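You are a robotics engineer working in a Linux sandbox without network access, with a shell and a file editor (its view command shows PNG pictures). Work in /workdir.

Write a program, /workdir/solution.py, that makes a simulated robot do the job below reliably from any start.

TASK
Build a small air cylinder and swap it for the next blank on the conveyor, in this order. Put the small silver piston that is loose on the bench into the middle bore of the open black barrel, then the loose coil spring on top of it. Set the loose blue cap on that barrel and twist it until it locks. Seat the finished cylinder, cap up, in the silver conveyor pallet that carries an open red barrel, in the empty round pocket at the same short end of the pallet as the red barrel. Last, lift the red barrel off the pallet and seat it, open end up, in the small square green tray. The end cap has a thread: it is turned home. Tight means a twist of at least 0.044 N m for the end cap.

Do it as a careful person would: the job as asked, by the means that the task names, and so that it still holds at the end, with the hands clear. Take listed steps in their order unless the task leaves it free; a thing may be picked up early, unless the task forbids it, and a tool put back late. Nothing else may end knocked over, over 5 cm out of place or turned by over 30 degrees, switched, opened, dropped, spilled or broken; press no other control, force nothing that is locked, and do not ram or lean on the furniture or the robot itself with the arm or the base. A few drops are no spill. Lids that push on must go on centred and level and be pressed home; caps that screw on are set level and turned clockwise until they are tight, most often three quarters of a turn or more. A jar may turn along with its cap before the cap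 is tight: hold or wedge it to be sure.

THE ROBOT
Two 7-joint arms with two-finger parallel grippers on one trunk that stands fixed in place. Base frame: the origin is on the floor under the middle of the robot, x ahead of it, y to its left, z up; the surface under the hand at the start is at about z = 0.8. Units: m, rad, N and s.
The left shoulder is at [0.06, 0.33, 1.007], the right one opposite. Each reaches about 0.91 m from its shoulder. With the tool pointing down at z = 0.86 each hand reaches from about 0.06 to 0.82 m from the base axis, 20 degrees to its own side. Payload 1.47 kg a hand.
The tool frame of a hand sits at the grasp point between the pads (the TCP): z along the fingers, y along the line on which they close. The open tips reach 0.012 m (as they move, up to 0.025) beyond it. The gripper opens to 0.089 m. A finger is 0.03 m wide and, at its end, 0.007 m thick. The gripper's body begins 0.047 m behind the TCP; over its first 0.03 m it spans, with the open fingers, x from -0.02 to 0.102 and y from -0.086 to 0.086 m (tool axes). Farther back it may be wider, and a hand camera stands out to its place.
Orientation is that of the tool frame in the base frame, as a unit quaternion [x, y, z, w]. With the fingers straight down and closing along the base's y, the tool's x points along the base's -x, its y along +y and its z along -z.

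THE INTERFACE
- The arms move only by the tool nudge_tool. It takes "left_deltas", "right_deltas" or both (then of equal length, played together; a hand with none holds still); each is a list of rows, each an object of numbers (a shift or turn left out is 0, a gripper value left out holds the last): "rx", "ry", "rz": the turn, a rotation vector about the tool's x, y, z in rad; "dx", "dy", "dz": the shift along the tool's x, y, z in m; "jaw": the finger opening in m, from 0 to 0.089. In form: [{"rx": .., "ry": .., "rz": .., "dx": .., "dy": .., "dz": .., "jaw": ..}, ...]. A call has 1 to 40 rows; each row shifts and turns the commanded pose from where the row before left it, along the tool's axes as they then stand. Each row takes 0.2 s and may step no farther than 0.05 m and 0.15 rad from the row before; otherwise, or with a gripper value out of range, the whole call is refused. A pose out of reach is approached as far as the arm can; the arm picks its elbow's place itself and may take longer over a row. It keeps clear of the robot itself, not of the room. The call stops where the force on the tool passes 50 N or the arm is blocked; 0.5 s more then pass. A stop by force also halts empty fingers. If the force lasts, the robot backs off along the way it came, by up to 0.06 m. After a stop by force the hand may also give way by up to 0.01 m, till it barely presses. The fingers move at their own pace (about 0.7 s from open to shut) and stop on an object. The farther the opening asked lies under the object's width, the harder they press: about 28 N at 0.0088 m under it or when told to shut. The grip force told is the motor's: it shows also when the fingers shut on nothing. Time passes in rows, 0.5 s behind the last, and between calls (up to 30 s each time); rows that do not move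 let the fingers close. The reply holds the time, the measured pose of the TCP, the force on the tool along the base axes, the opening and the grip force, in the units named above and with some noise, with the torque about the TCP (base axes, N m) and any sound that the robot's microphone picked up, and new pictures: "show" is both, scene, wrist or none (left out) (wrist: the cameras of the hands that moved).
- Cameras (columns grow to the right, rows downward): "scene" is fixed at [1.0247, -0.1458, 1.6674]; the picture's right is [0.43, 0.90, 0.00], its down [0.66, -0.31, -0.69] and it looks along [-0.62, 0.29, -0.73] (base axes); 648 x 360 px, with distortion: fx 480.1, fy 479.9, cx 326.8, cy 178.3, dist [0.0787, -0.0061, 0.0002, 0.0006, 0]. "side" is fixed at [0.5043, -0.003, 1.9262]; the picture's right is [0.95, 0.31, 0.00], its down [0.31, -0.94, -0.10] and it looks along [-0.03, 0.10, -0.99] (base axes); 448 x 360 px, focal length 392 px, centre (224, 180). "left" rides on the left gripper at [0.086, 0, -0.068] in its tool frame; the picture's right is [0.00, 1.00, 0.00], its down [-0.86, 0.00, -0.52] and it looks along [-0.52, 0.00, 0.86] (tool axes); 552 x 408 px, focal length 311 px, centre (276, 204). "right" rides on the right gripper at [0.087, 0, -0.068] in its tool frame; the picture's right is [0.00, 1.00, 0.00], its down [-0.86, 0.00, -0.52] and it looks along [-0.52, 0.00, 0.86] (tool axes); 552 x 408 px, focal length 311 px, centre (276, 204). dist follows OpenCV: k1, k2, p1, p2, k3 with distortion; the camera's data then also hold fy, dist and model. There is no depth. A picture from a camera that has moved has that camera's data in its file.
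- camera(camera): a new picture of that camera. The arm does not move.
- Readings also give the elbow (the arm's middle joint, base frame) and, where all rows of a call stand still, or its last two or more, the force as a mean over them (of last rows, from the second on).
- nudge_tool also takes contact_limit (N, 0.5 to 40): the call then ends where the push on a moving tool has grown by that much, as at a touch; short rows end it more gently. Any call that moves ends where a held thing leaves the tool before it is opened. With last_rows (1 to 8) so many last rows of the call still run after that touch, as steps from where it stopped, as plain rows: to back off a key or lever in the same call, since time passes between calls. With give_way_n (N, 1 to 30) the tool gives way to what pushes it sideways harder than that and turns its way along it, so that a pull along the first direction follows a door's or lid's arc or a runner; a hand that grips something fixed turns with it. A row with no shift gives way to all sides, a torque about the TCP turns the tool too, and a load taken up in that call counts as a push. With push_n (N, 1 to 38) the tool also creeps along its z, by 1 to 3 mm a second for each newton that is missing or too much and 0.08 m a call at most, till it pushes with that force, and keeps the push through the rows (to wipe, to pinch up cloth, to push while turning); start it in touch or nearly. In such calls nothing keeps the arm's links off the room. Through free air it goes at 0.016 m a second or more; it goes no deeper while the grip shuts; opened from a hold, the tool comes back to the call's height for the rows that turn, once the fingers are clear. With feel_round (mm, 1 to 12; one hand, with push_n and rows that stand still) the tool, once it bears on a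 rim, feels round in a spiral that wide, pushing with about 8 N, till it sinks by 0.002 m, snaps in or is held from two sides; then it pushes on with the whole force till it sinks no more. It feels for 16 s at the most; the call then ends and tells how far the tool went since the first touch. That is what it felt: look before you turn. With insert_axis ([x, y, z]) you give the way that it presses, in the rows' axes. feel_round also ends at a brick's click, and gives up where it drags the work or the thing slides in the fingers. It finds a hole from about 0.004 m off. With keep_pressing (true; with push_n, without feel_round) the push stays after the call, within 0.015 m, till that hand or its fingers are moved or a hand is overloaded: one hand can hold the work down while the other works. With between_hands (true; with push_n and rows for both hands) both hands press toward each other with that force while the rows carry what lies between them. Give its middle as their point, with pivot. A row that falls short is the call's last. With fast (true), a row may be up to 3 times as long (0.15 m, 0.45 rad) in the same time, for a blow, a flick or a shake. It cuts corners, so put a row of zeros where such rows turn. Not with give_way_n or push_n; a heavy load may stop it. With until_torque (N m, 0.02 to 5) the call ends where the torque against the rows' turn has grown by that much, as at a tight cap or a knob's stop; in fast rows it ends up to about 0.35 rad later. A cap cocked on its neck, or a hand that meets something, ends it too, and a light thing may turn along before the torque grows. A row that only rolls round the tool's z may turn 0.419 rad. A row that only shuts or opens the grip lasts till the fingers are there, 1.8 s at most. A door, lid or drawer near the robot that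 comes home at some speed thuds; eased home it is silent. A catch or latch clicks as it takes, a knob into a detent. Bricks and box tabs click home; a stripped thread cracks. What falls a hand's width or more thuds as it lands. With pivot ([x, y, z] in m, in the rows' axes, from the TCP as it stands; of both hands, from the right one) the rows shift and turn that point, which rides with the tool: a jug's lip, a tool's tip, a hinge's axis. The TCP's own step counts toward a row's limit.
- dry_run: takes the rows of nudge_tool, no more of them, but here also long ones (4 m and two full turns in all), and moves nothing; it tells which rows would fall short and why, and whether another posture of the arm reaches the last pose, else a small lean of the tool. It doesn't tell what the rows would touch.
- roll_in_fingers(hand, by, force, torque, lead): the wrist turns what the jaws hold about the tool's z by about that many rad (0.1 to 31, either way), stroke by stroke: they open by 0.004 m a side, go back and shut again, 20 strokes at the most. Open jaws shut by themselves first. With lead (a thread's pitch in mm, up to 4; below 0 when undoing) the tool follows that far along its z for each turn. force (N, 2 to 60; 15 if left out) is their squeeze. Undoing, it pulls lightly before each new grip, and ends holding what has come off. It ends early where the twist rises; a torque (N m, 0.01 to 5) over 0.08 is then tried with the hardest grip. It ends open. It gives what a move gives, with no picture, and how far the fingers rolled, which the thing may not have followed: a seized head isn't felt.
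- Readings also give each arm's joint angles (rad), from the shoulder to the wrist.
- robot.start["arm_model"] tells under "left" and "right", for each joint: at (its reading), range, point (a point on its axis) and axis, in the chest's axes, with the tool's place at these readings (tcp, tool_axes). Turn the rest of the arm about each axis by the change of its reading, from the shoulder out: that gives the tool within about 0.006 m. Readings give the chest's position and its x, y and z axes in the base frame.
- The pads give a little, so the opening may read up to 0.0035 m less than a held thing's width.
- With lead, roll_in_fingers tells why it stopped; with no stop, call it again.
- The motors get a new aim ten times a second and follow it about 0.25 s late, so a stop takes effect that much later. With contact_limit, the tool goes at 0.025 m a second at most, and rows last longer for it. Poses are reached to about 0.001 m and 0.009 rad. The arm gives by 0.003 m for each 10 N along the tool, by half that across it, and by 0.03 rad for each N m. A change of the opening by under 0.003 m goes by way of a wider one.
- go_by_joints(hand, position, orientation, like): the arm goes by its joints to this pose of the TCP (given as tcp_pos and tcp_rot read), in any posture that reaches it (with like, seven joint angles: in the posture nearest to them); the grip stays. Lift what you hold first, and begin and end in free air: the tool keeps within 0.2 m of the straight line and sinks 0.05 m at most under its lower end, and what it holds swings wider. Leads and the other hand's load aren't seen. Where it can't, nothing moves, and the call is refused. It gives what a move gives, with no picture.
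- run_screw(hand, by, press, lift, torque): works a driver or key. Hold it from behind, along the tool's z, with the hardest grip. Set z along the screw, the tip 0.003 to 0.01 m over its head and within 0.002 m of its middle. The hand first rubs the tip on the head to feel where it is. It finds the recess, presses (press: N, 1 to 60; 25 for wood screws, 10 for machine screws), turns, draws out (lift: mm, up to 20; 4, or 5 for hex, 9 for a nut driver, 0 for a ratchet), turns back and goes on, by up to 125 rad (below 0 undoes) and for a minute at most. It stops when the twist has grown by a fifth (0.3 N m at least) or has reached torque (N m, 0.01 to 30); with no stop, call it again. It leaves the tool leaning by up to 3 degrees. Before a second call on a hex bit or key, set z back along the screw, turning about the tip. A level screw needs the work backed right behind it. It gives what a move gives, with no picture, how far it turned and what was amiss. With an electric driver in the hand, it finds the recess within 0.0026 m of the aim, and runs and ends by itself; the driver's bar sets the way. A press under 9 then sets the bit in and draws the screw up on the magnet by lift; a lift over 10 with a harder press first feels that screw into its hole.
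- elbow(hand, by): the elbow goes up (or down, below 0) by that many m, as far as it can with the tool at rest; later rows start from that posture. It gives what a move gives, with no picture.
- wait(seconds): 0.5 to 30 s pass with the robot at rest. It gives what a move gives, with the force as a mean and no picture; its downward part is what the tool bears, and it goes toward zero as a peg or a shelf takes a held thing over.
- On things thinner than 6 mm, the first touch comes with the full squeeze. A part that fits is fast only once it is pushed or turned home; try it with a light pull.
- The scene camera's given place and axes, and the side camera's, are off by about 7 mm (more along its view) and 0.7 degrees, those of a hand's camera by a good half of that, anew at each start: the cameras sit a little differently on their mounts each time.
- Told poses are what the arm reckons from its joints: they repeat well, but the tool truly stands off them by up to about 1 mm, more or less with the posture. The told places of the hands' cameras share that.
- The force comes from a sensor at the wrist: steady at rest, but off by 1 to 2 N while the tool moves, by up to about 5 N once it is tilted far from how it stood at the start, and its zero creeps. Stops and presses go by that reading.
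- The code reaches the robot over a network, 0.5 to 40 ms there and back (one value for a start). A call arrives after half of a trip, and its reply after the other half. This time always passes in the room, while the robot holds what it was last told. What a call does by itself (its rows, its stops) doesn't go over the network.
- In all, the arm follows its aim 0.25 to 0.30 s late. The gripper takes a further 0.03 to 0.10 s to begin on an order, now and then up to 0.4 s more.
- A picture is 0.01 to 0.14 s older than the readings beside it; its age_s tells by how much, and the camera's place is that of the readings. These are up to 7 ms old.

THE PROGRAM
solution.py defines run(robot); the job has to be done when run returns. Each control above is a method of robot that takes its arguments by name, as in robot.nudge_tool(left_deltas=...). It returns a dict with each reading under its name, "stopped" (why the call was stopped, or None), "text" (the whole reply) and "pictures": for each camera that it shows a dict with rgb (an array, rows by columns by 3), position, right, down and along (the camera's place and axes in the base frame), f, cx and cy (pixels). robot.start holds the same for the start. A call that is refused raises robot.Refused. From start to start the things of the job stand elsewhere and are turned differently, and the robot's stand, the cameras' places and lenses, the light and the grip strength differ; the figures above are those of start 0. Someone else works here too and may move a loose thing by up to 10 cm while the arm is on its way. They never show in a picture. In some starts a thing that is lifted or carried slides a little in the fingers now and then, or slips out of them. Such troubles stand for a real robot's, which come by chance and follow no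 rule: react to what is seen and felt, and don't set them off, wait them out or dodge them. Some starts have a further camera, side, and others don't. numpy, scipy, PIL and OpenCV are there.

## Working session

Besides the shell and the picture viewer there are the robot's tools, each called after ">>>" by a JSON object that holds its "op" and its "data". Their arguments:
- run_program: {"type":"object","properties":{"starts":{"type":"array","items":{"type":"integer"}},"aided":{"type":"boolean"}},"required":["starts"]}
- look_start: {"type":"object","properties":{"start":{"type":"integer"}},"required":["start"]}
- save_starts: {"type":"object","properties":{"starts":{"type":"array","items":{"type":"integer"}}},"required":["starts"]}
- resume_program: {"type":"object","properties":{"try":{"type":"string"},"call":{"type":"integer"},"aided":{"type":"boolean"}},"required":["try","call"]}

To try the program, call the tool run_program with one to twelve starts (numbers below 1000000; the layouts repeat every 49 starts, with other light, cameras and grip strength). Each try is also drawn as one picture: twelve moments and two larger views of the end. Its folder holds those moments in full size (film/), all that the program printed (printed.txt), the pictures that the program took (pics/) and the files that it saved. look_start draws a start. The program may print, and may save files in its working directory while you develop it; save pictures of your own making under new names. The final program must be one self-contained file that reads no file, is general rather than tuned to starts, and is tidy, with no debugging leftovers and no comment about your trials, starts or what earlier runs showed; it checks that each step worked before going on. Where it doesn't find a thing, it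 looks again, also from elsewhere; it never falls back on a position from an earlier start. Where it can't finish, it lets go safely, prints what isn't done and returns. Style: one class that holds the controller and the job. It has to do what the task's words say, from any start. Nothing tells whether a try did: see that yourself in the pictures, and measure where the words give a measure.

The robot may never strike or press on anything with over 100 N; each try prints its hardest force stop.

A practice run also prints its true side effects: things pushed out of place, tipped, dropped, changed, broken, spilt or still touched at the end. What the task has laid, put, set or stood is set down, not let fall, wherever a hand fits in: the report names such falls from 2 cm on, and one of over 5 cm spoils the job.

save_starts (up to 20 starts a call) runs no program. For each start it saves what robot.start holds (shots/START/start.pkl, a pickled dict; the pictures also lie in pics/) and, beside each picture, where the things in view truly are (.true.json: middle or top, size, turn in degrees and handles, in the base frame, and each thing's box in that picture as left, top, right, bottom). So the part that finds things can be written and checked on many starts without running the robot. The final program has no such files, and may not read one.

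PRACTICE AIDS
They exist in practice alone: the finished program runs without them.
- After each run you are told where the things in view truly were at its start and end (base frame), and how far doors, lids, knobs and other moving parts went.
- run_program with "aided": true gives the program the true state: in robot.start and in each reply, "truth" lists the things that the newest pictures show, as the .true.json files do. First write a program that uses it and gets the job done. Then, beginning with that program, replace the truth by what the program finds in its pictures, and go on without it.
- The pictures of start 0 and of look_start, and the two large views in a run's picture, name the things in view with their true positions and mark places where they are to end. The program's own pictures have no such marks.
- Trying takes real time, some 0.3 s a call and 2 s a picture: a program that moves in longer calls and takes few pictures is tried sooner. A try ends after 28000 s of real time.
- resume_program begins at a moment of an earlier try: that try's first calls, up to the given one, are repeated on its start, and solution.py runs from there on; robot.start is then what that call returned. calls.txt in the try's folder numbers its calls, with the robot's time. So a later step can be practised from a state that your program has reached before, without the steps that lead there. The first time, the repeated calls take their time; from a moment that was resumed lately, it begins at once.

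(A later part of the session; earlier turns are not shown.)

>>> {"op": "run_program", "data": {"starts": [8,15,17,11], "aided": true}}

```text
start 8: the program ran to its end; ended at 439 s after 319 calls; force stops 0; side effects: none; picture: runs/026_start8/film.png
truly, at the start (base frame, m): small piston middle [0.306, -0.026, 0.811], turned -151.0 degrees; barrel black top [0.454, -0.137, 0.802], turned 110.0 degrees; coil spring middle [0.369, -0.075, 0.808], turned -102.0 degrees; narrow-bore barrel middle [0.454, -0.137, 0.812], turned 147.0 degrees; pallet 07 front left pocket top [0.711, 0.274, 0.965], turned -90.0 degrees; wide-bore barrel middle [0.711, 0.208, 0.977], turned -80.0 degrees; green sample tray top [0.544, -0.07, 0.804], turned 129.0 degrees
truly, at the end (base frame, m): small piston middle [0.711, 0.274, 0.978], turned -154.0 degrees; barrel black top [0.71, 0.274, 0.967], turned 149.0 degrees; narrow-bore barrel middle [0.71, 0.274, 0.977], turned -174.0 degrees; pallet 07 front left pocket top [0.711, 0.274, 0.965], turned -90.0 degrees; wide-bore barrel middle [0.544, -0.069, 0.816], turned -109.0 degrees; green sample tray top [0.544, -0.07, 0.804], turned 129.0 degrees
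truly, parts that move: belt start button slides from 0 (shut) to 3 (open) mm: -0 at the start, -0 to -0 on the way, -0 at the end; right data plug front screw turns from 0 (shut) to 720 (open) degrees: 0 at the start, 0 to 0 on the way, 0 at the end; breaker box door turns from 0 (shut) to 100 (open) degrees: 0 at the start, 0 to 0 on the way, 0 at the end; left data plug front screw turns from 0 (shut) to 720 (open) degrees: 0 at the start, 0 to 0 on the way, 0 at the end; cap feed button slides from 0 (shut) to 3 (open) mm: -0 at the start, -0 to -0 on the way, -0 at the end; belt stop button slides from 0 (shut) to 3 (open) mm: -0 at the start, -0 to -0 on the way, -0 at the end; circuit breaker turns from 0 (shut) to 50 (open) degrees: 50 at the start, 50 to 50 on the way, 50 at the end; main switch turns from 0 (shut) to 90 (open) degrees: 90 at the start, 90 to 90 on the way, 90 at the end
Trouble: that is the spring, not the piston.
The job is done.

start 15: the program ran to its end; ended at 397 s after 282 calls; force stops 0; side effects: none; picture: runs/026_start15/film.png
truly, at the start (base frame, m): small piston middle [0.489, -0.208, 0.811], turned -62.0 degrees; barrel black top [0.362, -0.083, 0.802], turned 114.0 degrees; coil spring middle [0.456, -0.017, 0.808], turned 127.0 degrees; narrow-bore barrel middle [0.362, -0.083, 0.812], turned 151.0 degrees; pallet 07 front left pocket top [0.711, 0.274, 0.965], turned -90.0 degrees; wide-bore barrel middle [0.711, 0.208, 0.977], turned -80.0 degrees; green sample tray top [0.518, 0.047, 0.804], turned 67.0 degrees; end cap middle [0.43, -0.164, 0.804], turned -90.0 degrees; green sample tray middle [0.518, 0.047, 0.805], turned 67.0 degrees
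truly, at the end (base frame, m): barrel black top [0.711, 0.275, 0.967], turned 157.0 degrees; narrow-bore barrel middle [0.711, 0.275, 0.977], turned -166.0 degrees; pallet 07 front left pocket top [0.711, 0.274, 0.965], turned -90.0 degrees; wide-bore barrel middle [0.518, 0.048, 0.816], turned -101.0 degrees; green sample tray top [0.518, 0.047, 0.804], turned 67.0 degrees; belt stop button middle [0.555, -0.493, 0.854], slid to -0.0 (shut 0.0, open 0.003); belt start button middle [0.555, -0.445, 0.854], slid to -0.0 (shut 0.0, open 0.003)
truly, parts that move: left data plug front screw turns from 0 (shut) to 720 (open) degrees: 0 at the start, 0 to 0 on the way, 0 at the end; breaker box door turns from 0 (shut) to 100 (open) degrees: 0 at the start, 0 to 0 on the way, 0 at the end; belt start button slides from 0 (shut) to 3 (open) mm: -0 at the start, -0 to -0 on the way, -0 at the end; right data plug front screw turns from 0 (shut) to 720 (open) degrees: 0 at the start, 0 to 0 on the way, 0 at the end; belt stop button slides from 0 (shut) to 3 (open) mm: -0 at the start, -0 to -0 on the way, -0 at the end; main switch turns from 0 (shut) to 90 (open) degrees: 90 at the start, 90 to 90 on the way, 90 at the end; belt direction switch turns from 0 (shut) to 90 (open) degrees: 0 at the start, 0 to 0 on the way, 0 at the end; left data plug back screw turns from 0 (shut) to 720 (open) degrees: 0 at the start, 0 to 0 on the way, 0 at the end
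Trouble: that is the spring, not the piston.
The job is done.

start 17: the program ran to its end; ended at 497 s after 328 calls; force stops 0; side effects: none; picture: runs/026_start17/film.png
truly, at the start (base frame, m): small piston middle [0.258, -0.13, 0.811], turned -31.0 degrees; barrel black top [0.31, 0.006, 0.802], turned 62.0 degrees; coil spring middle [0.486, -0.313, 0.808], turned 99.0 degrees; narrow-bore barrel middle [0.31, 0.006, 0.812], turned 99.0 degrees; pallet 07 front left pocket top [0.711, 0.274, 0.965], turned -90.0 degrees; wide-bore barrel middle [0.711, 0.208, 0.977], turned -80.0 degrees; green sample tray top [0.506, -0.187, 0.804], turned -47.0 degrees
truly, at the end (base frame, m): small piston middle [0.712, 0.274, 0.978], turned 7.0 degrees; barrel black top [0.711, 0.274, 0.967], turned 105.0 degrees; coil spring middle [0.712, 0.273, 0.98], turned -177.0 degrees; narrow-bore barrel middle [0.711, 0.274, 0.977], turned 142.0 degrees; pallet 07 front left pocket top [0.711, 0.274, 0.965], turned -90.0 degrees; wide-bore barrel middle [0.507, -0.186, 0.816], turned -119.0 degrees; green sample tray top [0.506, -0.187, 0.804], turned -47.0 degrees; belt stop button middle [0.555, -0.493, 0.854], slid to -0.0 (shut 0.0, open 0.003); belt start button middle [0.555, -0.445, 0.854], slid to -0.0 (shut 0.0, open 0.003)
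truly, parts that move: breaker box door turns from 0 (shut) to 100 (open) degrees: 0 at the start, 0 to 0 on the way, 0 at the end; circuit breaker turns from 0 (shut) to 50 (open) degrees: 50 at the start, 50 to 50 on the way, 50 at the end; left data plug front screw turns from 0 (shut) to 720 (open) degrees: 0 at the start, 0 to 0 on the way, 0 at the end; belt start button slides from 0 (shut) to 3 (open) mm: -0 at the start, -0 to -0 on the way, -0 at the end; belt stop button slides from 0 (shut) to 3 (open) mm: -0 at the start, -0 to -0 on the way, -0 at the end; main switch turns from 0 (shut) to 90 (open) degrees: 90 at the start, 90 to 90 on the way, 90 at the end; right data plug front screw turns from 0 (shut) to 720 (open) degrees: 0 at the start, 0 to 0 on the way, 0 at the end; cap feed button slides from 0 (shut) to 3 (open) mm: -0 at the start, -0 to -0 on the way, -0 at the end
Trouble: the spring is not where it was seen.
The job is done.

start 11: the program ran to its end; ended at 602 s after 419 calls; force stops 5, the hardest at 58 N; side effects: start key was pressed out of turn; picture: runs/026_start11/film.png
truly, at the start (base frame, m): small piston middle [0.423, -0.032, 0.811], turned 38.0 degrees; barrel black top [0.343, -0.153, 0.802], turned -163.0 degrees; coil spring middle [0.427, -0.348, 0.808], turned -71.0 degrees; narrow-bore barrel middle [0.343, -0.153, 0.812], turned -126.0 degrees; pallet 07 front left pocket top [0.711, 0.224, 0.965], turned -90.0 degrees; wide-bore barrel middle [0.711, 0.158, 0.977], turned -80.0 degrees; green sample tray top [0.535, -0.093, 0.804], turned -177.0 degrees; end cap middle [0.465, -0.25, 0.804], turned -90.0 degrees; green sample tray middle [0.535, -0.093, 0.805], turned -177.0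 degrees
truly, at the end (base frame, m): small piston middle [0.343, -0.153, 0.813], turned 42.0 degrees; barrel black top [0.343, -0.153, 0.802], turned -164.0 degrees; coil spring middle [0.384, -0.251, 0.808], turned 23.0 degrees; narrow-bore barrel middle [0.343, -0.153, 0.812], turned -127.0 degrees; pallet 07 front left pocket top [0.717, 0.227, 0.965], turned -92.0 degrees; wide-bore barrel middle [0.715, 0.161, 0.977], turned 15.0 degrees; green sample tray top [0.535, -0.093, 0.804], turned -177.0 degrees
truly, parts that move: breaker box door turns from 0 (shut) to 100 (open) degrees: 0 at the start, 0 to 0 on the way, 0 at the end; left data plug front screw turns from 0 (shut) to 720 (open) degrees: 0 at the start, 0 to 0 on the way, 0 at the end; belt start button slides from 0 (shut) to 3 (open) mm: -0 at the start, -0 to 2 on the way, -0 at the end; right data plug front screw turns from 0 (shut) to 720 (open) degrees: 0 at the start, 0 to 0 on the way, 0 at the end; belt direction switch turns from 0 (shut) to 90 (open) degrees: 0 at the start, 0 to 0 on the way, 0 at the end; belt stop button slides from 0 (shut) to 3 (open) mm: -0 at the start, -0 to -0 on the way, -0 at the end; main switch turns from 0 (shut) to 90 (open) degrees: 90 at the start, 90 to 90 on the way, 90 at the end; cap feed button slides from 0 (shut) to 3 (open) mm: -0 at the start, -0 to -0 on the way, -0 at the end
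Trouble: the spring slipped out of the fingers.
Trouble: the spring is not where it was seen.
Trouble: the spring is not where it was seen.
Trouble: that is the piston, not the spring.
Trouble: the hand was stopped on its way.
Trouble: that is the piston, not the spring.
Trouble: the hand was stopped on its way.
Trouble: the hand was stopped on its way.
Trouble: that is the piston, not the spring.
Trouble: that is the piston, not the spring.
Trouble: the hand was stopped on its way.
Trouble: the hand was stopped on its way.
Trouble: that is the piston, not the spring.
Trouble: the spring is not where it was seen.
Not done: putting the spring on the piston; setting the cap on the barrel; tightening the cap; seating the cylinder in the pallet; seating the red barrel in the tray.
```

```bash
cd /workdir; python dev/brief.py 026 4; grep -hE "PECK (cyl|red|cap)" runs/026_start{8,15,17}/say.txt | cut -c1-170; echo; awk '/PICKED spring/{p=1} p' runs/026_start11/say.txt | grep -v " look " | cut -c1-190 | head -70
```

```text
026_start8 57 pics mount:0.92,0.97 way:0.06,0.77,0.05 piston:22.8,22.9,23.0,22.9,22.6,23.2,23.2,17.8 top:-0.0,0.01,3.93,0.83,0.73 bore:1.26,0.84 spring:17.6 cap:24.8,24.9,25.0,21.8 twist:47.0,3.55 cylinder:168.9,174.6,175.2,170.0 red:6.1 LOW ['piston 0.31', 'spring 0.35', 'tray 0.61']
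      39.9 PRINT Trouble: that is the spring, not the piston.
      363.7       NOW small piston [0.71, 0.275, 0.985] tilt 5 was [0.711, 0.275, 0.979]
      363.7       NOW coil spring [0.709, 0.274, 0.986] tilt 5 was [0.711, 0.274, 0.981]
      363.7       NOW narrow-bore barrel [0.709, 0.275, 0.984] tilt 5 was [0.71, 0.275, 0.978]
026_start11 128 pics mount:0.92 way:0.09,0.31,0.09,0.09,0.77,0.90,0.85,0.78,0.79,0.79,0.84,0.76,0.78,0.79,0.84 piston:18.1 top:-0.0,-0.1,-0.1,-0.2,-0.1,0.01,0.01,-0.1,-0.0 bore:1.27,0.09,0.13,0.01,0.11,0.14,0.15,0.15,0.13 LOW ['spring 0.29', 'spring 0.3', 'spring 0.29', 'spring 0.33', 'spring 0.33', 'spring 0.31', 'spring 0.29', 'spring 0.34', 'spring 0.32', 'spring 0.31']
      108.2 PRINT Trouble: the spring slipped out of the fingers.
      108.9 STOP call 78 right [0.3686, -0.2129, 0.8452] F [0.1, 0.4, 0.0] jaw 0.0044 0.1 stopped in row 1 (right hand): the held thing left the tool; the commanded pose is now the measured one
      111.3       NOW coil spring [0.384, -0.251, 0.808] tilt 90 was [0.427, -0.348, 0.808]
      148.3 PRINT Trouble: the spring is not where it was seen.
      ***** FAILED
026_start15 55 pics mount:0.93,0.98 way:0.04,0.41,0.04,0.08 piston:18.7 top:0.01,0.11,4.03,0.73,0.73 bore:1.28,0.87 spring:18.3 cap:24.8,25.3,25.1,25.2,22.4 twist:47.8,0.99 cylinder:165.6 red:5.0 LOW []
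      39.3 PRINT Trouble: that is the spring, not the piston.
026_start17 80 pics mount:0.93,0.94 way:0.53,0.43,0.28,0.07 piston:17.6 top:-0.6,0.71,4.43,1.03,1.13 bore:1.26,0.99 spring:18.3 cap:24.9,25.3,22.3 twist:47.1,0.59 cylinder:165.1 red:3.3 LOW ['piston 0.31']
      117.8 PRINT Trouble: the spring is not where it was seen.
 218.6    PECK cap True z 24.8 drift [-0.1  0.1] F [-0.3, -0.1, 0.8] call 165
 258.2    PECK cap True z 24.9 drift [0.2 0.3] F [0.1, -0.1, 0.6] call 192
 262.5    PECK cap True z 25.0 drift [0.2 0.1] F [0.1, -0.2, 0.7] call 195
 267.5    PECK cap True z 21.8 drift [-0.1 -0.5] F [0.0, -0.2, 0.8] call 198
 354.4    PECK cylinder True z 168.9 drift [0.2 0.3] F [1.0, -0.7, 0.8] call 257 true-believed [-0.3 -0.2 -3.4] tilt 2
 363.7    PECK cylinder True z 174.6 drift [-0.2 -0.2] F [2.4, -1.9, 0.0] call 266 true-believed [ 0.4  0.1 -3.1] tilt 5
 372.3    PECK cylinder True z 175.2 drift [0.5 0.2] F [0.8, -0.5, 0.9] call 274 true-believed [ 0.1 -0.1 -3.7] tilt 5
 377.4    PECK cylinder True z 170.0 drift [-0.3  0. ] F [1.3, -0.4, 0.7] call 278 true-believed [ 0.3  0.3 -3.5] tilt 4
 423.9    PECK red barrel True z 6.1 drift [1.  0.8] F [0.9, -0.3, 1.2] call 308 true-believed [ 1.1 -0.7 -1.6] tilt 3
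 188.8    PECK cap True z 24.8 drift [0.4 0.1] F [-0.1, -0.2, 0.1] call 136
 230.0    PECK cap True z 25.3 drift [ 0.1 -0. ] F [0.0, 0.1, 0.4] call 165
 236.4    PECK cap True z 25.1 drift [0.4 0.1] F [-0.1, -0.1, 0.1] call 170
 242.8    PECK cap True z 25.2 drift [0.  0.4] F [-0.2, 0.0, 1.3] call 175
 250.1    PECK cap True z 22.4 drift [0.1 0. ] F [0.0, -0.1, 0.2] call 180
 339.7    PECK cylinder True z 165.6 drift [-0.3 -0.2] F [0.4, -0.3, 0.7] call 241 true-believed [ 0.2  0.1 -0.1] tilt 1
 384.5    PECK red barrel True z 5.0 drift [0.3 0.7] F [1.4, 0.0, 0.2] call 272 true-believed [-0.1  0.3 -0.5] tilt 1
 286.3    PECK cap True z 24.9 drift [-0.3 -0. ] F [0.0, -0.1, 0.6] call 190
 327.3    PECK cap True z 25.3 drift [0.2 0.7] F [0.3, -0.5, 0.5] call 218
 333.1    PECK cap True z 22.3 drift [ 0.1 -0.5] F [0.3, -0.4, 0.6] call 222
 425.1    PECK cylinder True z 165.1 drift [-0.  -0.2] F [-0.6, -0.5, 0.8] call 281 true-believed [-0.4  0.4  0.4] tilt 1
 482.0    PECK red barrel True z 3.3 drift [ 0.5 -0.3] F [-0.8, -0.2, 0.9] call 316 true-believed [0.2 0.2 1.2] tilt 1

 106.5 PICKED spring call 76 right [0.4273, -0.3495, 0.8454] F [0.0, 0.4, -0.1] jaw 0.0151 21.7 
 108.2 PRINT Trouble: the spring slipped out of the fingers.
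 108.9 STOP call 78 right [0.3686, -0.2129, 0.8452] F [0.1, 0.4, 0.0] jaw 0.0044 0.1 stopped in row 1 (right hand): the held thing left the tool; the commanded pose is now the measured one
 111.3       NOW coil spring [0.384, -0.251, 0.808] tilt 90 was [0.427, -0.348, 0.808]
 111.3    located black barrel [ 0.3434 -0.153   0.8   ] [('black barrel', 0.98)] off [ 0.4 -0. ] tilt 0
 119.4    top -0.1862
 121.5    located black barrel [ 0.3433 -0.153   0.8   ] [('black barrel', 0.99)] off [0.3 0. ] tilt 0
 121.5    in bore False 0.0961
 121.5    overview of [ 0.3685 -0.2127  0.8   ] 60
 124.3    overview of [ 0.3852 -0.2471  0.8   ] 150
 128.5    found spring [ 0.3851 -0.2488  0.8   ] off [1.1 2.2] tilt 90
 133.9    located black barrel [ 0.3433 -0.153   0.8   ] [('black barrel', 0.99)] off [ 0.3 -0. ] tilt 0
 140.2    way True 0.0931
 148.3    located spring None [('piston', 0.1), ('spring', 0.17)]
 148.3 PRINT Trouble: the spring is not where it was seen.
 150.8    located black barrel [ 0.3433 -0.1529  0.8   ] [('black barrel', 0.99)] off [0.3 0.1] tilt 0
 158.9    top -0.1862
 161.0    located black barrel [ 0.3432 -0.1532  0.8   ] [('black barrel', 0.99)] off [ 0.2 -0.2] tilt 0
 161.0    in bore False 0.1309
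 161.0    overview of [ 0.3851 -0.2488  0.8   ] 60
 163.9    overview of [ 0.3854 -0.2494  0.8   ] 150
 167.8    found spring [ 0.3859 -0.2504  0.8   ] off [1.9 0.6] tilt 90
 173.2    located black barrel [ 0.3433 -0.1532  0.8   ] [('black barrel', 0.99)] off [ 0.3 -0.2] tilt 0
 179.4    way True 0.0978
 187.5    located spring None [('piston', 0.13), ('spring', 0.2)]
 187.5 PRINT Trouble: the spring is not where it was seen.
 190.1    located black barrel [ 0.3434 -0.1533  0.8   ] [('black barrel', 0.98)] off [ 0.4 -0.3] tilt 0
 198.3    top -0.2862
 200.6    located black barrel [ 0.3431 -0.1535  0.8   ] [('black barrel', 0.98)] off [ 0.1 -0.5] tilt 0
 200.6    in bore False 0.0154
 200.6    overview of [ 0.3859 -0.2504  0.8   ] 60
 203.4    overview of [ 0.5408 -0.3647  0.8   ] 150
 207.7    overview of [ 0.5436 -0.4581  0.8   ] 60
 211.3    found spring [ 0.5392 -0.4583  0.8   ] off [ 155.2 -207.3] tilt 90
 216.2    located black barrel [ 0.3432 -0.1534  0.8   ] [('black barrel', 0.99)] off [ 0.2 -0.4] tilt 0
 224.1    way False 0.7744
 233.4    located spring [ 0.5398 -0.4515  0.8   ] [('piston', 0.24), ('spring', 0.29)] off [ 197.8 -298.5] tilt 0
 233.4 PRINT Trouble: that is the piston, not the spring.
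 237.2    located black barrel [ 0.343  -0.1534  0.8   ] [('black barrel', 0.98)] off [ 0.  -0.4] tilt 0
 246.5    top -0.1862
 248.6    located black barrel [ 0.3432 -0.1535  0.8   ] [('black barrel', 0.99)] off [ 0.2 -0.5] tilt 0
 248.6    in bore False 0.1105
 248.6    overview of [ 0.3859 -0.2504  0.8   ] 60
 251.4    overview of [ 0.5738 -0.5219  0.8   ] 150
 257.4    overview of [ 0.5013 -0.4673  0.8   ] 60
 261.3    overview of [ 0.5417 -0.3659  0.8   ] 150
 264.9    overview of [ 0.3859 -0.2504  0.8   ] 150
 267.4    overview of [ 0.645  -0.4587  0.8   ] 60
 270.6    found spring [ 0.6438 -0.4591  0.8   ] off [ 259.8 -208.1] tilt 90
 276.4    located black barrel [ 0.3433 -0.1535  0.8   ] [('black barrel', 0.98)] off [ 0.3 -0.5] tilt 0
 282.4    way False 0.9073
 290.9    located spring [ 0.6442 -0.4577  0.8   ] [('piston', 0.23), ('spring', 0.3)] off [ 260.2 -206.7] tilt 90
 292.6 STOP call 205 right [0.6298, -0.5242, 0.8829] F [1.1, -1.9, 0.3] jaw 0.0364 0.1 stopped in row 5 (right hand): the force on the tool passed its limit at 58 N (the readings are from af
 292.6     ['stops so far: 1, the hardest at 58 N']
 292.6 PRINT Trouble: the hand was stopped on its way.
 293.3 msg call 206 right [0.6307, -0.5218, 0.8901] F [-1.7, -2.9, -3.7] jaw 0.0476 0.1 
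 293.3     ['stops so far: 1, the hardest at 58 N']
 296.3 msg call 207 right [0.3872, -0.1782, 0.8745] F [0.2, -0.2, 0.0] jaw 0.0889 0.0 
 296.3     ['stops so far: 1, the hardest at 58 N']
 297.4 msg call 208 right [0.382, -0.1846, 0.8799] F [0.2, 0.1, 0.0] jaw 0.0889 0.0 
 297.4     ['stops so far: 1, the hardest at 58 N']
 297.4    located black barrel [ 0.3434 -0.1535  0.8   ] [('black barrel', 0.99)] off [ 0.4 -0.5] tilt 0
 298.9 msg call 210 right [0.3818, -0.1846, 1.0448] F [-0.1, -0.3, 0.2] jaw 0.0889 0.0 
 298.9     ['stops so far: 1, the hardest at 58 N']
 302.1 msg call 211 right [0.5, -0.3006, 1.0449] F [-0.1, 0.0, 0.1] jaw 0.0889 0.1 
 302.1     ['stops so far: 1, the hardest at 58 N']
 303.2 msg call 212 right [0.4999, -0.3002, 1.0402] F [0.1, 0.1, -0.1] jaw 0.0889 0.1 
 303.2     ['stops so far: 1, the hardest at 58 N']
 303.2    way False 0.8597
 304.0 msg call 214 right [0.4997, -0.3002, 1.0457] F [0.3, 0.0, -0.1] jaw 0.0889 0.1 
```

```bash
cd /workdir; ls; ls dev runs | head -100; sed -n 1,330p dev/main.py
```

```text
dev
pics
runs
shots
solution.py
start0
dev:
base.py
brief.py
cal.py
cal2.py
dbg.py
ds.py
e1.py
e10.py
e11.py
e2.py
e3.py
e4.py
e5.py
e6.py
e7.py
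e8.py
e9.py
edit.py
f1.py
lib.py
logsheet.py
main.py
main_v1.py
main_v2.py
main_v3.py
rings.py
sheet.py
silver.npy
t.py
t2.py
tab.py
vis.py
x1.py
x2.py
zoom.py

runs:
004_start0
005_start0
005_start12
006_start0
007_start0
008_start0
009_start0
010_start0
010_start2
010_start3
011_start0
011_start2
011_start3
012_start1
012_start4
012_start6
013_start25
014_start1
015_start1
015_start25
016_start1
016_start25
017_start16
017_start2
018_start16
018_start2
019_start0
019_start1
019_start3
019_start4
019_start5
019_start6
019_start7
019_start8
020_start6
021_start10
021_start11
021_start12
021_start13
021_start14
021_start15
021_start17
021_start4
021_start8
021_start9
022_start11
022_start14
022_start17
022_start4
022_start8
023_start8
024_start8
025_start10
025_start14
025_start4
025_start8
026_start11
026_start15
026_start17
026_start8
"""Builds an air cylinder on the bench and swaps it for the blank on the conveyor pallet."""
from contextlib import suppress
from types import SimpleNamespace

import cv2
import numpy as np
from scipy.optimize import least_squares
from scipy.spatial.transform import Rotation

UP = np.array([0.0, 0.0, 1.0])
LEVEL = np.array([1.0, 1.0, 0.0])
BENCH = 0.8
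AHEAD = np.array([0.45, 0.0, BENCH])
SIDE = {'left': 1, 'right': -1}
STILL = {'dx': 0.0}
OPEN = 0.089
TIPS_TOGETHER = 0.022
CAMERA = np.array([0.087, 0.0, -0.068])
ATTEMPTS = 14
SHIFTS = np.array([0, -1, 1, 1j, -1j, -2, 2, 0, -1 + 1j, 1 - 1j, 1 + 1j, -1 - 1j, 2j, -2j, -3, 3, 0])


def part(name, **facts):
    """A thing's sizes in m, measured up from its base. A coloured thing is known by its silhouette from `foot`
    to `height`, a silver one by `rings` of (radius, height). It may stand at `levels` over the bench. From afar
    it scores at `least` so much, from near about `usual`. It is gripped `depth` under its top. In the barrel it
    is known by the ring that it `shows`."""
    plain = dict(colour=None, rings=None, square=False, foot=0.0, levels=(0.0,), least=0.36, usual=1.0)
    return SimpleNamespace(**{**plain, 'name': name, **facts})


PISTON = part('piston', width=0.008, height=0.022, depth=0.015, least=0.15, usual=0.39, shows=(0.0025, 0.0245),
              rings=[(0.0079, 0.001), (0.0079, 0.004), (0.004, 0.022), (0.0015, 0.0225)])
SPRING = part('spring', width=0.0153, height=0.016, depth=0.009, least=0.15, usual=0.46, shows=(0.0071, 0.023),
              rings=[(0.0078, 0.002), (0.0078, 0.014)])
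BARREL = part('black barrel', colour='black', width=0.04, height=0.025)
CAP = part('cap', colour='blue', width=0.04, foot=0.005, height=0.008, depth=0.006)
CYLINDER = part('cylinder', colour='blue', width=0.04, foot=0.026, height=0.029, depth=0.015,
                levels=(0.0, 0.145, 0.185))
BLANK = part('red barrel', colour='red', width=0.04, foot=0.006, height=0.025, depth=0.011, least=0.2,
             levels=(0.145, 0.185, 0.0))
TRAY = part('tray', colour='green', width=0.06, height=0.01, square=True)
POCKET = part('pocket', rings=[(0.021, 0.007)], height=0.007)
SILVER = (PISTON, SPRING)


def lookalikes(thing):
    return SILVER if thing in SILVER else (thing,)


# Geometry

def turn(vector):
    return Rotation.from_rotvec(vector).as_matrix()


def angle_between(a, b):
    return Rotation.from_matrix(a.T @ b).magnitude()


def flat_distance(a, b):
    return float(np.hypot(a[0] - b[0], a[1] - b[1]))


def shoulder(hand):
    return np.array([0.06, 0.33 * SIDE[hand], 1.007])


def tip_reach(jaw):
    """How far the fingertips reach beyond the TCP at this opening."""
    return np.sqrt(0.055 ** 2 - (jaw / 2 - 0.009) ** 2) - 0.030


def arm_reach(z, tilt):
    """How far from its shoulder an arm can hold the TCP at this height, with the tool tilted outward."""
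    wrist = z + 0.247 * np.cos(tilt) - 0.076 * np.sin(tilt) - 1.007
    return np.sqrt(0.635 ** 2 - wrist ** 2) + 0.247 * np.sin(tilt) + 0.076 * np.cos(tilt)


# Pictures

def as_view(picture, mount):
    rgb = picture['rgb'].astype(np.float32)
    axes = np.column_stack([picture['right'], picture['down'], picture['along']])
    view = SimpleNamespace(rgb=rgb, shade=cv2.GaussianBlur(np.log(rgb.mean(2) + 20), (0, 0), 0.6),
                           f=picture['f'], centre=np.array([picture['cx'], picture['cy']]) - 0.5,
                           told_origin=np.array(picture['position'], float),
                           told_axes=Rotation.from_matrix(axes).as_matrix())
    return mounted(view, mount)


def mounted(view, mount):
    """The view with its camera shifted and turned on its mount."""
    view.origin = view.told_origin + view.told_axes @ mount[:3]
    view.axes = view.told_axes @ turn(mount[3:6])
    return view


def project(view, points):
    local = (points - view.origin) @ view.axes
    return view.centre + view.f * local[..., :2] / local[..., 2:]


def sample(image, pixels):
    """The picture's values at a grid of pixels; NaN outside of it."""
    return cv2.remap(image, pixels.astype(np.float32), None, cv2.INTER_CUBIC, borderValue=np.nan)


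def from_above(view, image, centre, half, cell):
    """The picture laid on the level plane through `centre`; columns run along x, rows along y."""
    n = int(round(half / cell))
    plane = np.column_stack([[cell, 0, 0], [0, cell, 0], centre - [n * cell, n * cell, 0] - view.origin])
    lens = np.array([[view.f, 0, view.centre[0]], [0, view.f, view.centre[1]], [0, 0, 1]])
    return cv2.warpPerspective(image, lens @ view.axes.T @ plane, (2 * n + 1,) * 2,
                               flags=cv2.INTER_LINEAR | cv2.WARP_INVERSE_MAP, borderValue=np.nan)


def channel(view, colour):
    """A grey picture in which things of this colour are bright."""
    r, g, b = np.moveaxis(view.rgb, 2, 0)
    return {'black': -r, 'blue': b - 1.3 * r, 'red': r - g, 'green': g - (r + b) / 2}[colour]


def tinted(view, colour):
    """1 where the picture has this colour, 0 elsewhere."""
    r, g, b = np.moveaxis(cv2.GaussianBlur(view.rgb, (0, 0), 1.0) + 6, 2, 0)
    return {'black': np.maximum(g, b) < 0.33 * np.percentile(g, 85), 'blue': (b > 1.7 * r) & (b > 1.3 * g),
            'red': r > 1.5 * np.maximum(g, b), 'green': g > 1.15 * np.maximum(r, b)}[colour].astype(np.float32)


def detail(view):
    """Near 1 where the picture has fine detail; near 0 on plain faces and along straight seams."""
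    corners = np.abs(cv2.cornerMinEigenVal(view.shade, 5))
    return corners / (corners + 0.022 ** 2 + 6 * np.percentile(corners, 15))


def slopes(flat):
    return np.nan_to_num(cv2.Sobel(flat, -1, 1, 0) + 1j * cv2.Sobel(flat, -1, 0, 1)) / 8


def ring_mean(flat, inner, outer, cell, unseen=0.0):
    """For each cell, the mean over a ring round it."""
    n = int(outer / cell) + 1
    radius = np.hypot(*np.mgrid[-n:n + 1, -n:n + 1]) * cell
    kernel = ((radius >= inner) & (radius <= outer)).astype(np.float32)
    return cv2.filter2D(np.nan_to_num(flat, nan=unseen), -1, kernel / kernel.sum())


def peaks(score, centre, cell, count=1, apart=0.02):
    """The best cells of a score laid round `centre`, as (place, score)."""
    score, found = np.array(score, np.float32), []
    for _ in range(count):
        row, column = np.unravel_index(score.argmax(), score.shape)
        found.append((centre + np.array([column - len(score) // 2, row - len(score) // 2, 0]) * cell, score.max()))
        cv2.circle(score, (int(column), int(row)), int(apart / cell), -1, -1)
    return found


def ring_scores(view, rings, centre, half, cell):
    """For each place round `centre`, how well the picture's edges follow these (radius, height) rings."""
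    pixel = np.linalg.norm(view.origin - centre) / view.f
    scores = []
    for radius, height in rings:
        n = int(np.ceil((radius + 2 * pixel) / cell))
        slope = slopes(from_above(view, view.shade, centre + height * UP, (round(half / cell) + n) * cell, cell))
        edge = slope ** 2 / (np.abs(slope) ** 2 + (0.03 * cell / pixel) ** 2)
        y, x = np.mgrid[-n:n + 1, -n:n + 1] * cell
        weight = np.exp(-0.5 * ((np.hypot(x, y) - radius) / (0.6 * pixel)) ** 2)
        kernel = weight / weight.sum() * np.exp(2j * np.arctan2(y, x))
        score = cv2.filter2D(edge.real, -1, kernel.real) + cv2.filter2D(edge.imag, -1, kernel.imag)
        scores.append(score[n:-n, n:-n])
    return np.mean(scores, 0)


def patch_scores(view, thing, centre, half, cell):
    """For each place round `centre`, how much it looks like a lone patch of the thing's colour and size."""
    radius, n = thing.width / 2, int(1.1 * thing.width / cell) + 1
    flat = from_above(view, tinted(view, thing.colour), centre + (thing.foot + thing.height) / 2 * UP,
                      (round(half / cell) + n) * cell, cell)
    score = ring_mean(flat, 0.35 * radius, radius, cell) - ring_mean(flat, 1.3 * radius, 2.2 * radius, cell, 0.3)
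    return score[n:-n, n:-n]


def outline(view, thing, place):
    """Points on an upright thing's silhouette, from its base, with tangents and outward normals."""
    radius, eye = thing.width / 2, view.origin - place
    angle, along = np.linspace(0, 2 * np.pi, 72, endpoint=False), np.zeros(72)
    if thing.square:
        slope = slopes(from_above(view, channel(view, thing.colour), place, 0.8 * thing.width, 0.001))
        yaw = np.angle(np.sum(slope ** 4 / (np.abs(slope) ** 2 + 1))) / 4
        angle, along = yaw + np.repeat(np.arange(4), 18) * np.pi / 2, np.tile(np.linspace(-0.85, 0.85, 18), 4) * radius
    outward = np.column_stack([np.cos(angle), np.sin(angle), 0 * angle])
    tangent = np.cross(UP, outward)
    heights = np.where(outward @ eye > radius, thing.foot, thing.height)
    points = radius * outward + along[:, None] * tangent + heights[:, None] * UP
    distance = np.hypot(*eye[:2])
    if distance > 1.2 * radius and thing.height - thing.foot > 0.015:
        angle = np.arctan2(eye[1], eye[0]) + np.repeat([-1, 1], 6) * np.arccos(radius / distance)
        sides = np.column_stack([np.cos(angle), np.sin(angle), 0 * angle])
        heights = np.tile(np.linspace(thing.foot, thing.height, 8)[1:-1], 2)
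        points = np.vstack([points, radius * sides + heights[:, None] * UP])
        outward, tangent = np.vstack([outward, sides]), np.vstack([tangent, np.tile(UP, (12, 1))])
    return points, tangent, outward


def find_edges(view, thing, place, reach):
    """The silhouette's points and, for each, the strongest edge within `reach` pixels of where it should show."""
    points, tangent, outward = outline(view, thing, place)
    pixels = project(view, place + points)
    normal = (project(view, place + points + 1e-4 * tangent) - pixels) @ [[0, -1], [1, 0]]
    normal *= np.sign(np.sum((project(view, place + points + 1e-4 * outward) - pixels) * normal, 1))[:, None]
    normal /= np.linalg.norm(normal, axis=1, keepdims=True) + 1e-12
    steps = np.arange(-reach - 1, reach + 1.01, 0.125)
    profile = sample(channel(view, thing.colour), pixels[:, None] + steps[:, None] * normal[:, None])
    drop = np.nan_to_num(profile[:, :-16] - profile[:, 16:])
    found = pixels + steps[8:-8][drop.argmax(1), None] * normal
    clear = drop.max(1) > max(8.0, 0.25 * np.percentile(drop.max(1), 75))
    return SimpleNamespace(view=view, points=points[clear], pixels=found[clear], normal=normal[clear], count=len(clear))


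def edge_misses(edges, place, bias):
    return np.concatenate([np.sum((e.pixels - project(e.view, place + e.points)) * e.normal, 1) - bias for e in edges])


def fit_outline(views, thing, guess, half, free_height):
    """Fits a thing's place to its silhouettes; also tells the share of the outline that agrees."""
    place, bias, share = np.array(guess, float), 0.0, 0.0
    for reach in (max(3.0, min(half, 0.005) * views[0].f / np.linalg.norm(views[0].origin - place)), 3, 2):
        edges = [find_edges(v, thing, place, reach) for v in views]
        if sum(len(e.points) for e in edges) < 12:
            return place, 0.0

        def misses(x):
            return np.r_[edge_misses(edges, place + x[:3] / 1000, x[3]), x[2:] * [0.02 if free_height else 1e3, 2]]
        result = least_squares(misses, [0, 0, 0, bias], loss='cauchy', f_scale=reach / 4)
        place, bias = place + result.x[:3] / 1000, result.x[3]
        share = np.sum(np.abs(result.fun[:-2]) < 1.0) / sum(e.count for e in edges)
    return (place if free_height else np.r_[place[:2], guess[2]]), float(share)


def fit_rings(views, rings, guess, half):
    cell = max(half / 100, np.linalg.norm(views[0].origin - guess) / views[0].f / 4)
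    return peaks(np.mean([ring_scores(view, rings, guess, half, cell) for view in views], 0), guess, cell)[0]


def fit(views, thing, guess, half, free_height=False):
    """A thing's place within about `half` of a guess, and how well it fits there, from 0 to 1."""
    if thing.rings:
        return fit_rings(views, thing.rings, guess, half)
    starts = [guess]
    if half > 0.005:
        starts.append(peaks(sum(patch_scores(view, thing, guess, half, 0.001) for view in views), guess, 0.001)[0][0])
        starts.append(fit_rings(views, [(thing.width / 2, thing.height)], guess, half)[0])
    return max((fit_outline(views, thing, start, half, free_height) for start in starts), key=lambda item: item[1])


def fit_mount(views, thing, guess):
    """Fits the camera's offset on its mount together with the place of a round thing seen in all views."""
    places, x = [fit([view], thing, guess, 0.02, True)[0] for view in views], np.zeros(9)
    for reach in (4, 3, 2):
        edges = [find_edges(view, thing, place, reach) for view, place in zip(views, places)]

        def misses(y):
            for view in views:
                mounted(view, y[:6] / 1000)
            return np.r_[edge_misses(edges, guess + np.r_[y[6:8], 0] / 1000, y[8]), y[:6] / [2, 2, 2, 3.5, 3.5, 3.5]]
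        result = least_squares(misses, x, loss='cauchy', f_scale=reach ** 2 / 8)
        x = result.x
        places = [guess + np.r_[x[6:8], 0] / 1000] * len(views)
    return x[:6] / 1000, places[0], float(np.sum(np.abs(result.fun[:-6]) < 1.2) / sum(e.count for e in edges))


def speck_scores(view, busy, centre, half, cell):
    """For each place round `centre`, how much it looks like a small, round, shiny thing on the bright bench."""
    shade = from_above(view, view.shade, centre, half, cell)
    bright = (shade > cv2.dilate(cv2.blur(np.nan_to_num(shade), (11, 11)), np.ones((47, 47))) - 0.5).astype(np.float32)
    coloured = from_above(view, np.max([tinted(view, c) for c in ('black', 'blue', 'red', 'green')], 0),
                          centre, half, cell)
    rings = np.max([ring_scores(view, kind.rings, centre, half, cell) / kind.usual for kind in SILVER], 0)
    return (rings * ring_mean(busy, 0, 0.008, cell) * (1 - ring_mean(busy, 0.015, 0.022, cell, 0.3))
            * ring_mean(bright, 0.012, 0.03, cell) * (1 - ring_mean(coloured, 0, 0.016, cell, 1.0)) ** 2)


def spot(view, thing):
    """The places where a view from high up seems to show the thing."""
    found, cell, half = [], 0.001 if thing in SILVER else 0.0015, 0.42
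    for level in thing.levels:
        centre = (view.origin + 0.3 * view.axes[:, 2]) * LEVEL + (BENCH + level) * UP
        busy = from_above(view, detail(view), centre + 0.008 * UP, half, cell)
        scores = (speck_scores(view, busy, centre, half, cell) if thing in SILVER
                  else patch_scores(view, thing, centre, half, cell))
        inner = max(0.85 * thing.width, 0.025)
        scores *= 1 - ring_mean(busy, inner, inner + 0.025, cell, 0.3)
        for place, score in peaks(scores, centre, cell, 5 if thing in SILVER else 3, max(thing.width, 0.02)):
            if thing.colour and score > thing.least:
                place, match = fit([view], thing, place, 0.005, level > 0)
                score *= match
            if score > thing.least and abs(place[2] - centre[2]) < 0.03:
                found.append(SimpleNamespace(place=place, score=score, view=view))
    return found


def obstacles(view, centre, half, cell):
    """For each place round `centre`, how much seems to stand there; 1 where the view does not reach."""
    busy, dark = (from_above(view, image, centre, half, cell) for image in (detail(view), tinted(view, 'black')))
    dark = cv2.morphologyEx(np.nan_to_num(dark), cv2.MORPH_OPEN, np.ones((round(0.012 / cell),) * 2))
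    return ring_mean(np.maximum(busy, dark), 0, 0.01, cell, 1.0)


def clutter(view, place, width, axes):
    """How much stands where the fingers would come down on a thing of this width."""
    cell, n = 0.002, 40
    across = axes[:, 1] * (width / 2 + 0.016)
    fingers = np.array([[side * across + x * np.cross(axes[:, 1], UP) for x in (-0.01, 0, 0.01)] for side in (-1, 1)])
    return float(sample(obstacles(view, place + 0.02 * UP, n * cell, cell), n + fingers[..., :2] / cell).mean())


def crowding(view, start, end):
    """The most that seems to stand in the way of a hand that skims the bench from one thing to another."""
    cell, n, middle = 0.002, 130, (start + end) / 2
    lane = np.zeros((2 * n + 1,) * 2, np.uint8)
    ends = [tuple(int(v) for v in n + (place - middle)[:2] / cell) for place in (start, end)]
    cv2.line(lane, *ends, 1, int(0.07 / cell))
    for point in ends:
        cv2.circle(lane, point, int(0.038 / cell), 0, -1)
    return float(np.max(lane * obstacles(view, middle + 0.012 * UP, n * cell, cell)))


def glint(view, place, radius, height):
    """The usual brightness along a level ring, which may be a little wider or narrower than told."""
```

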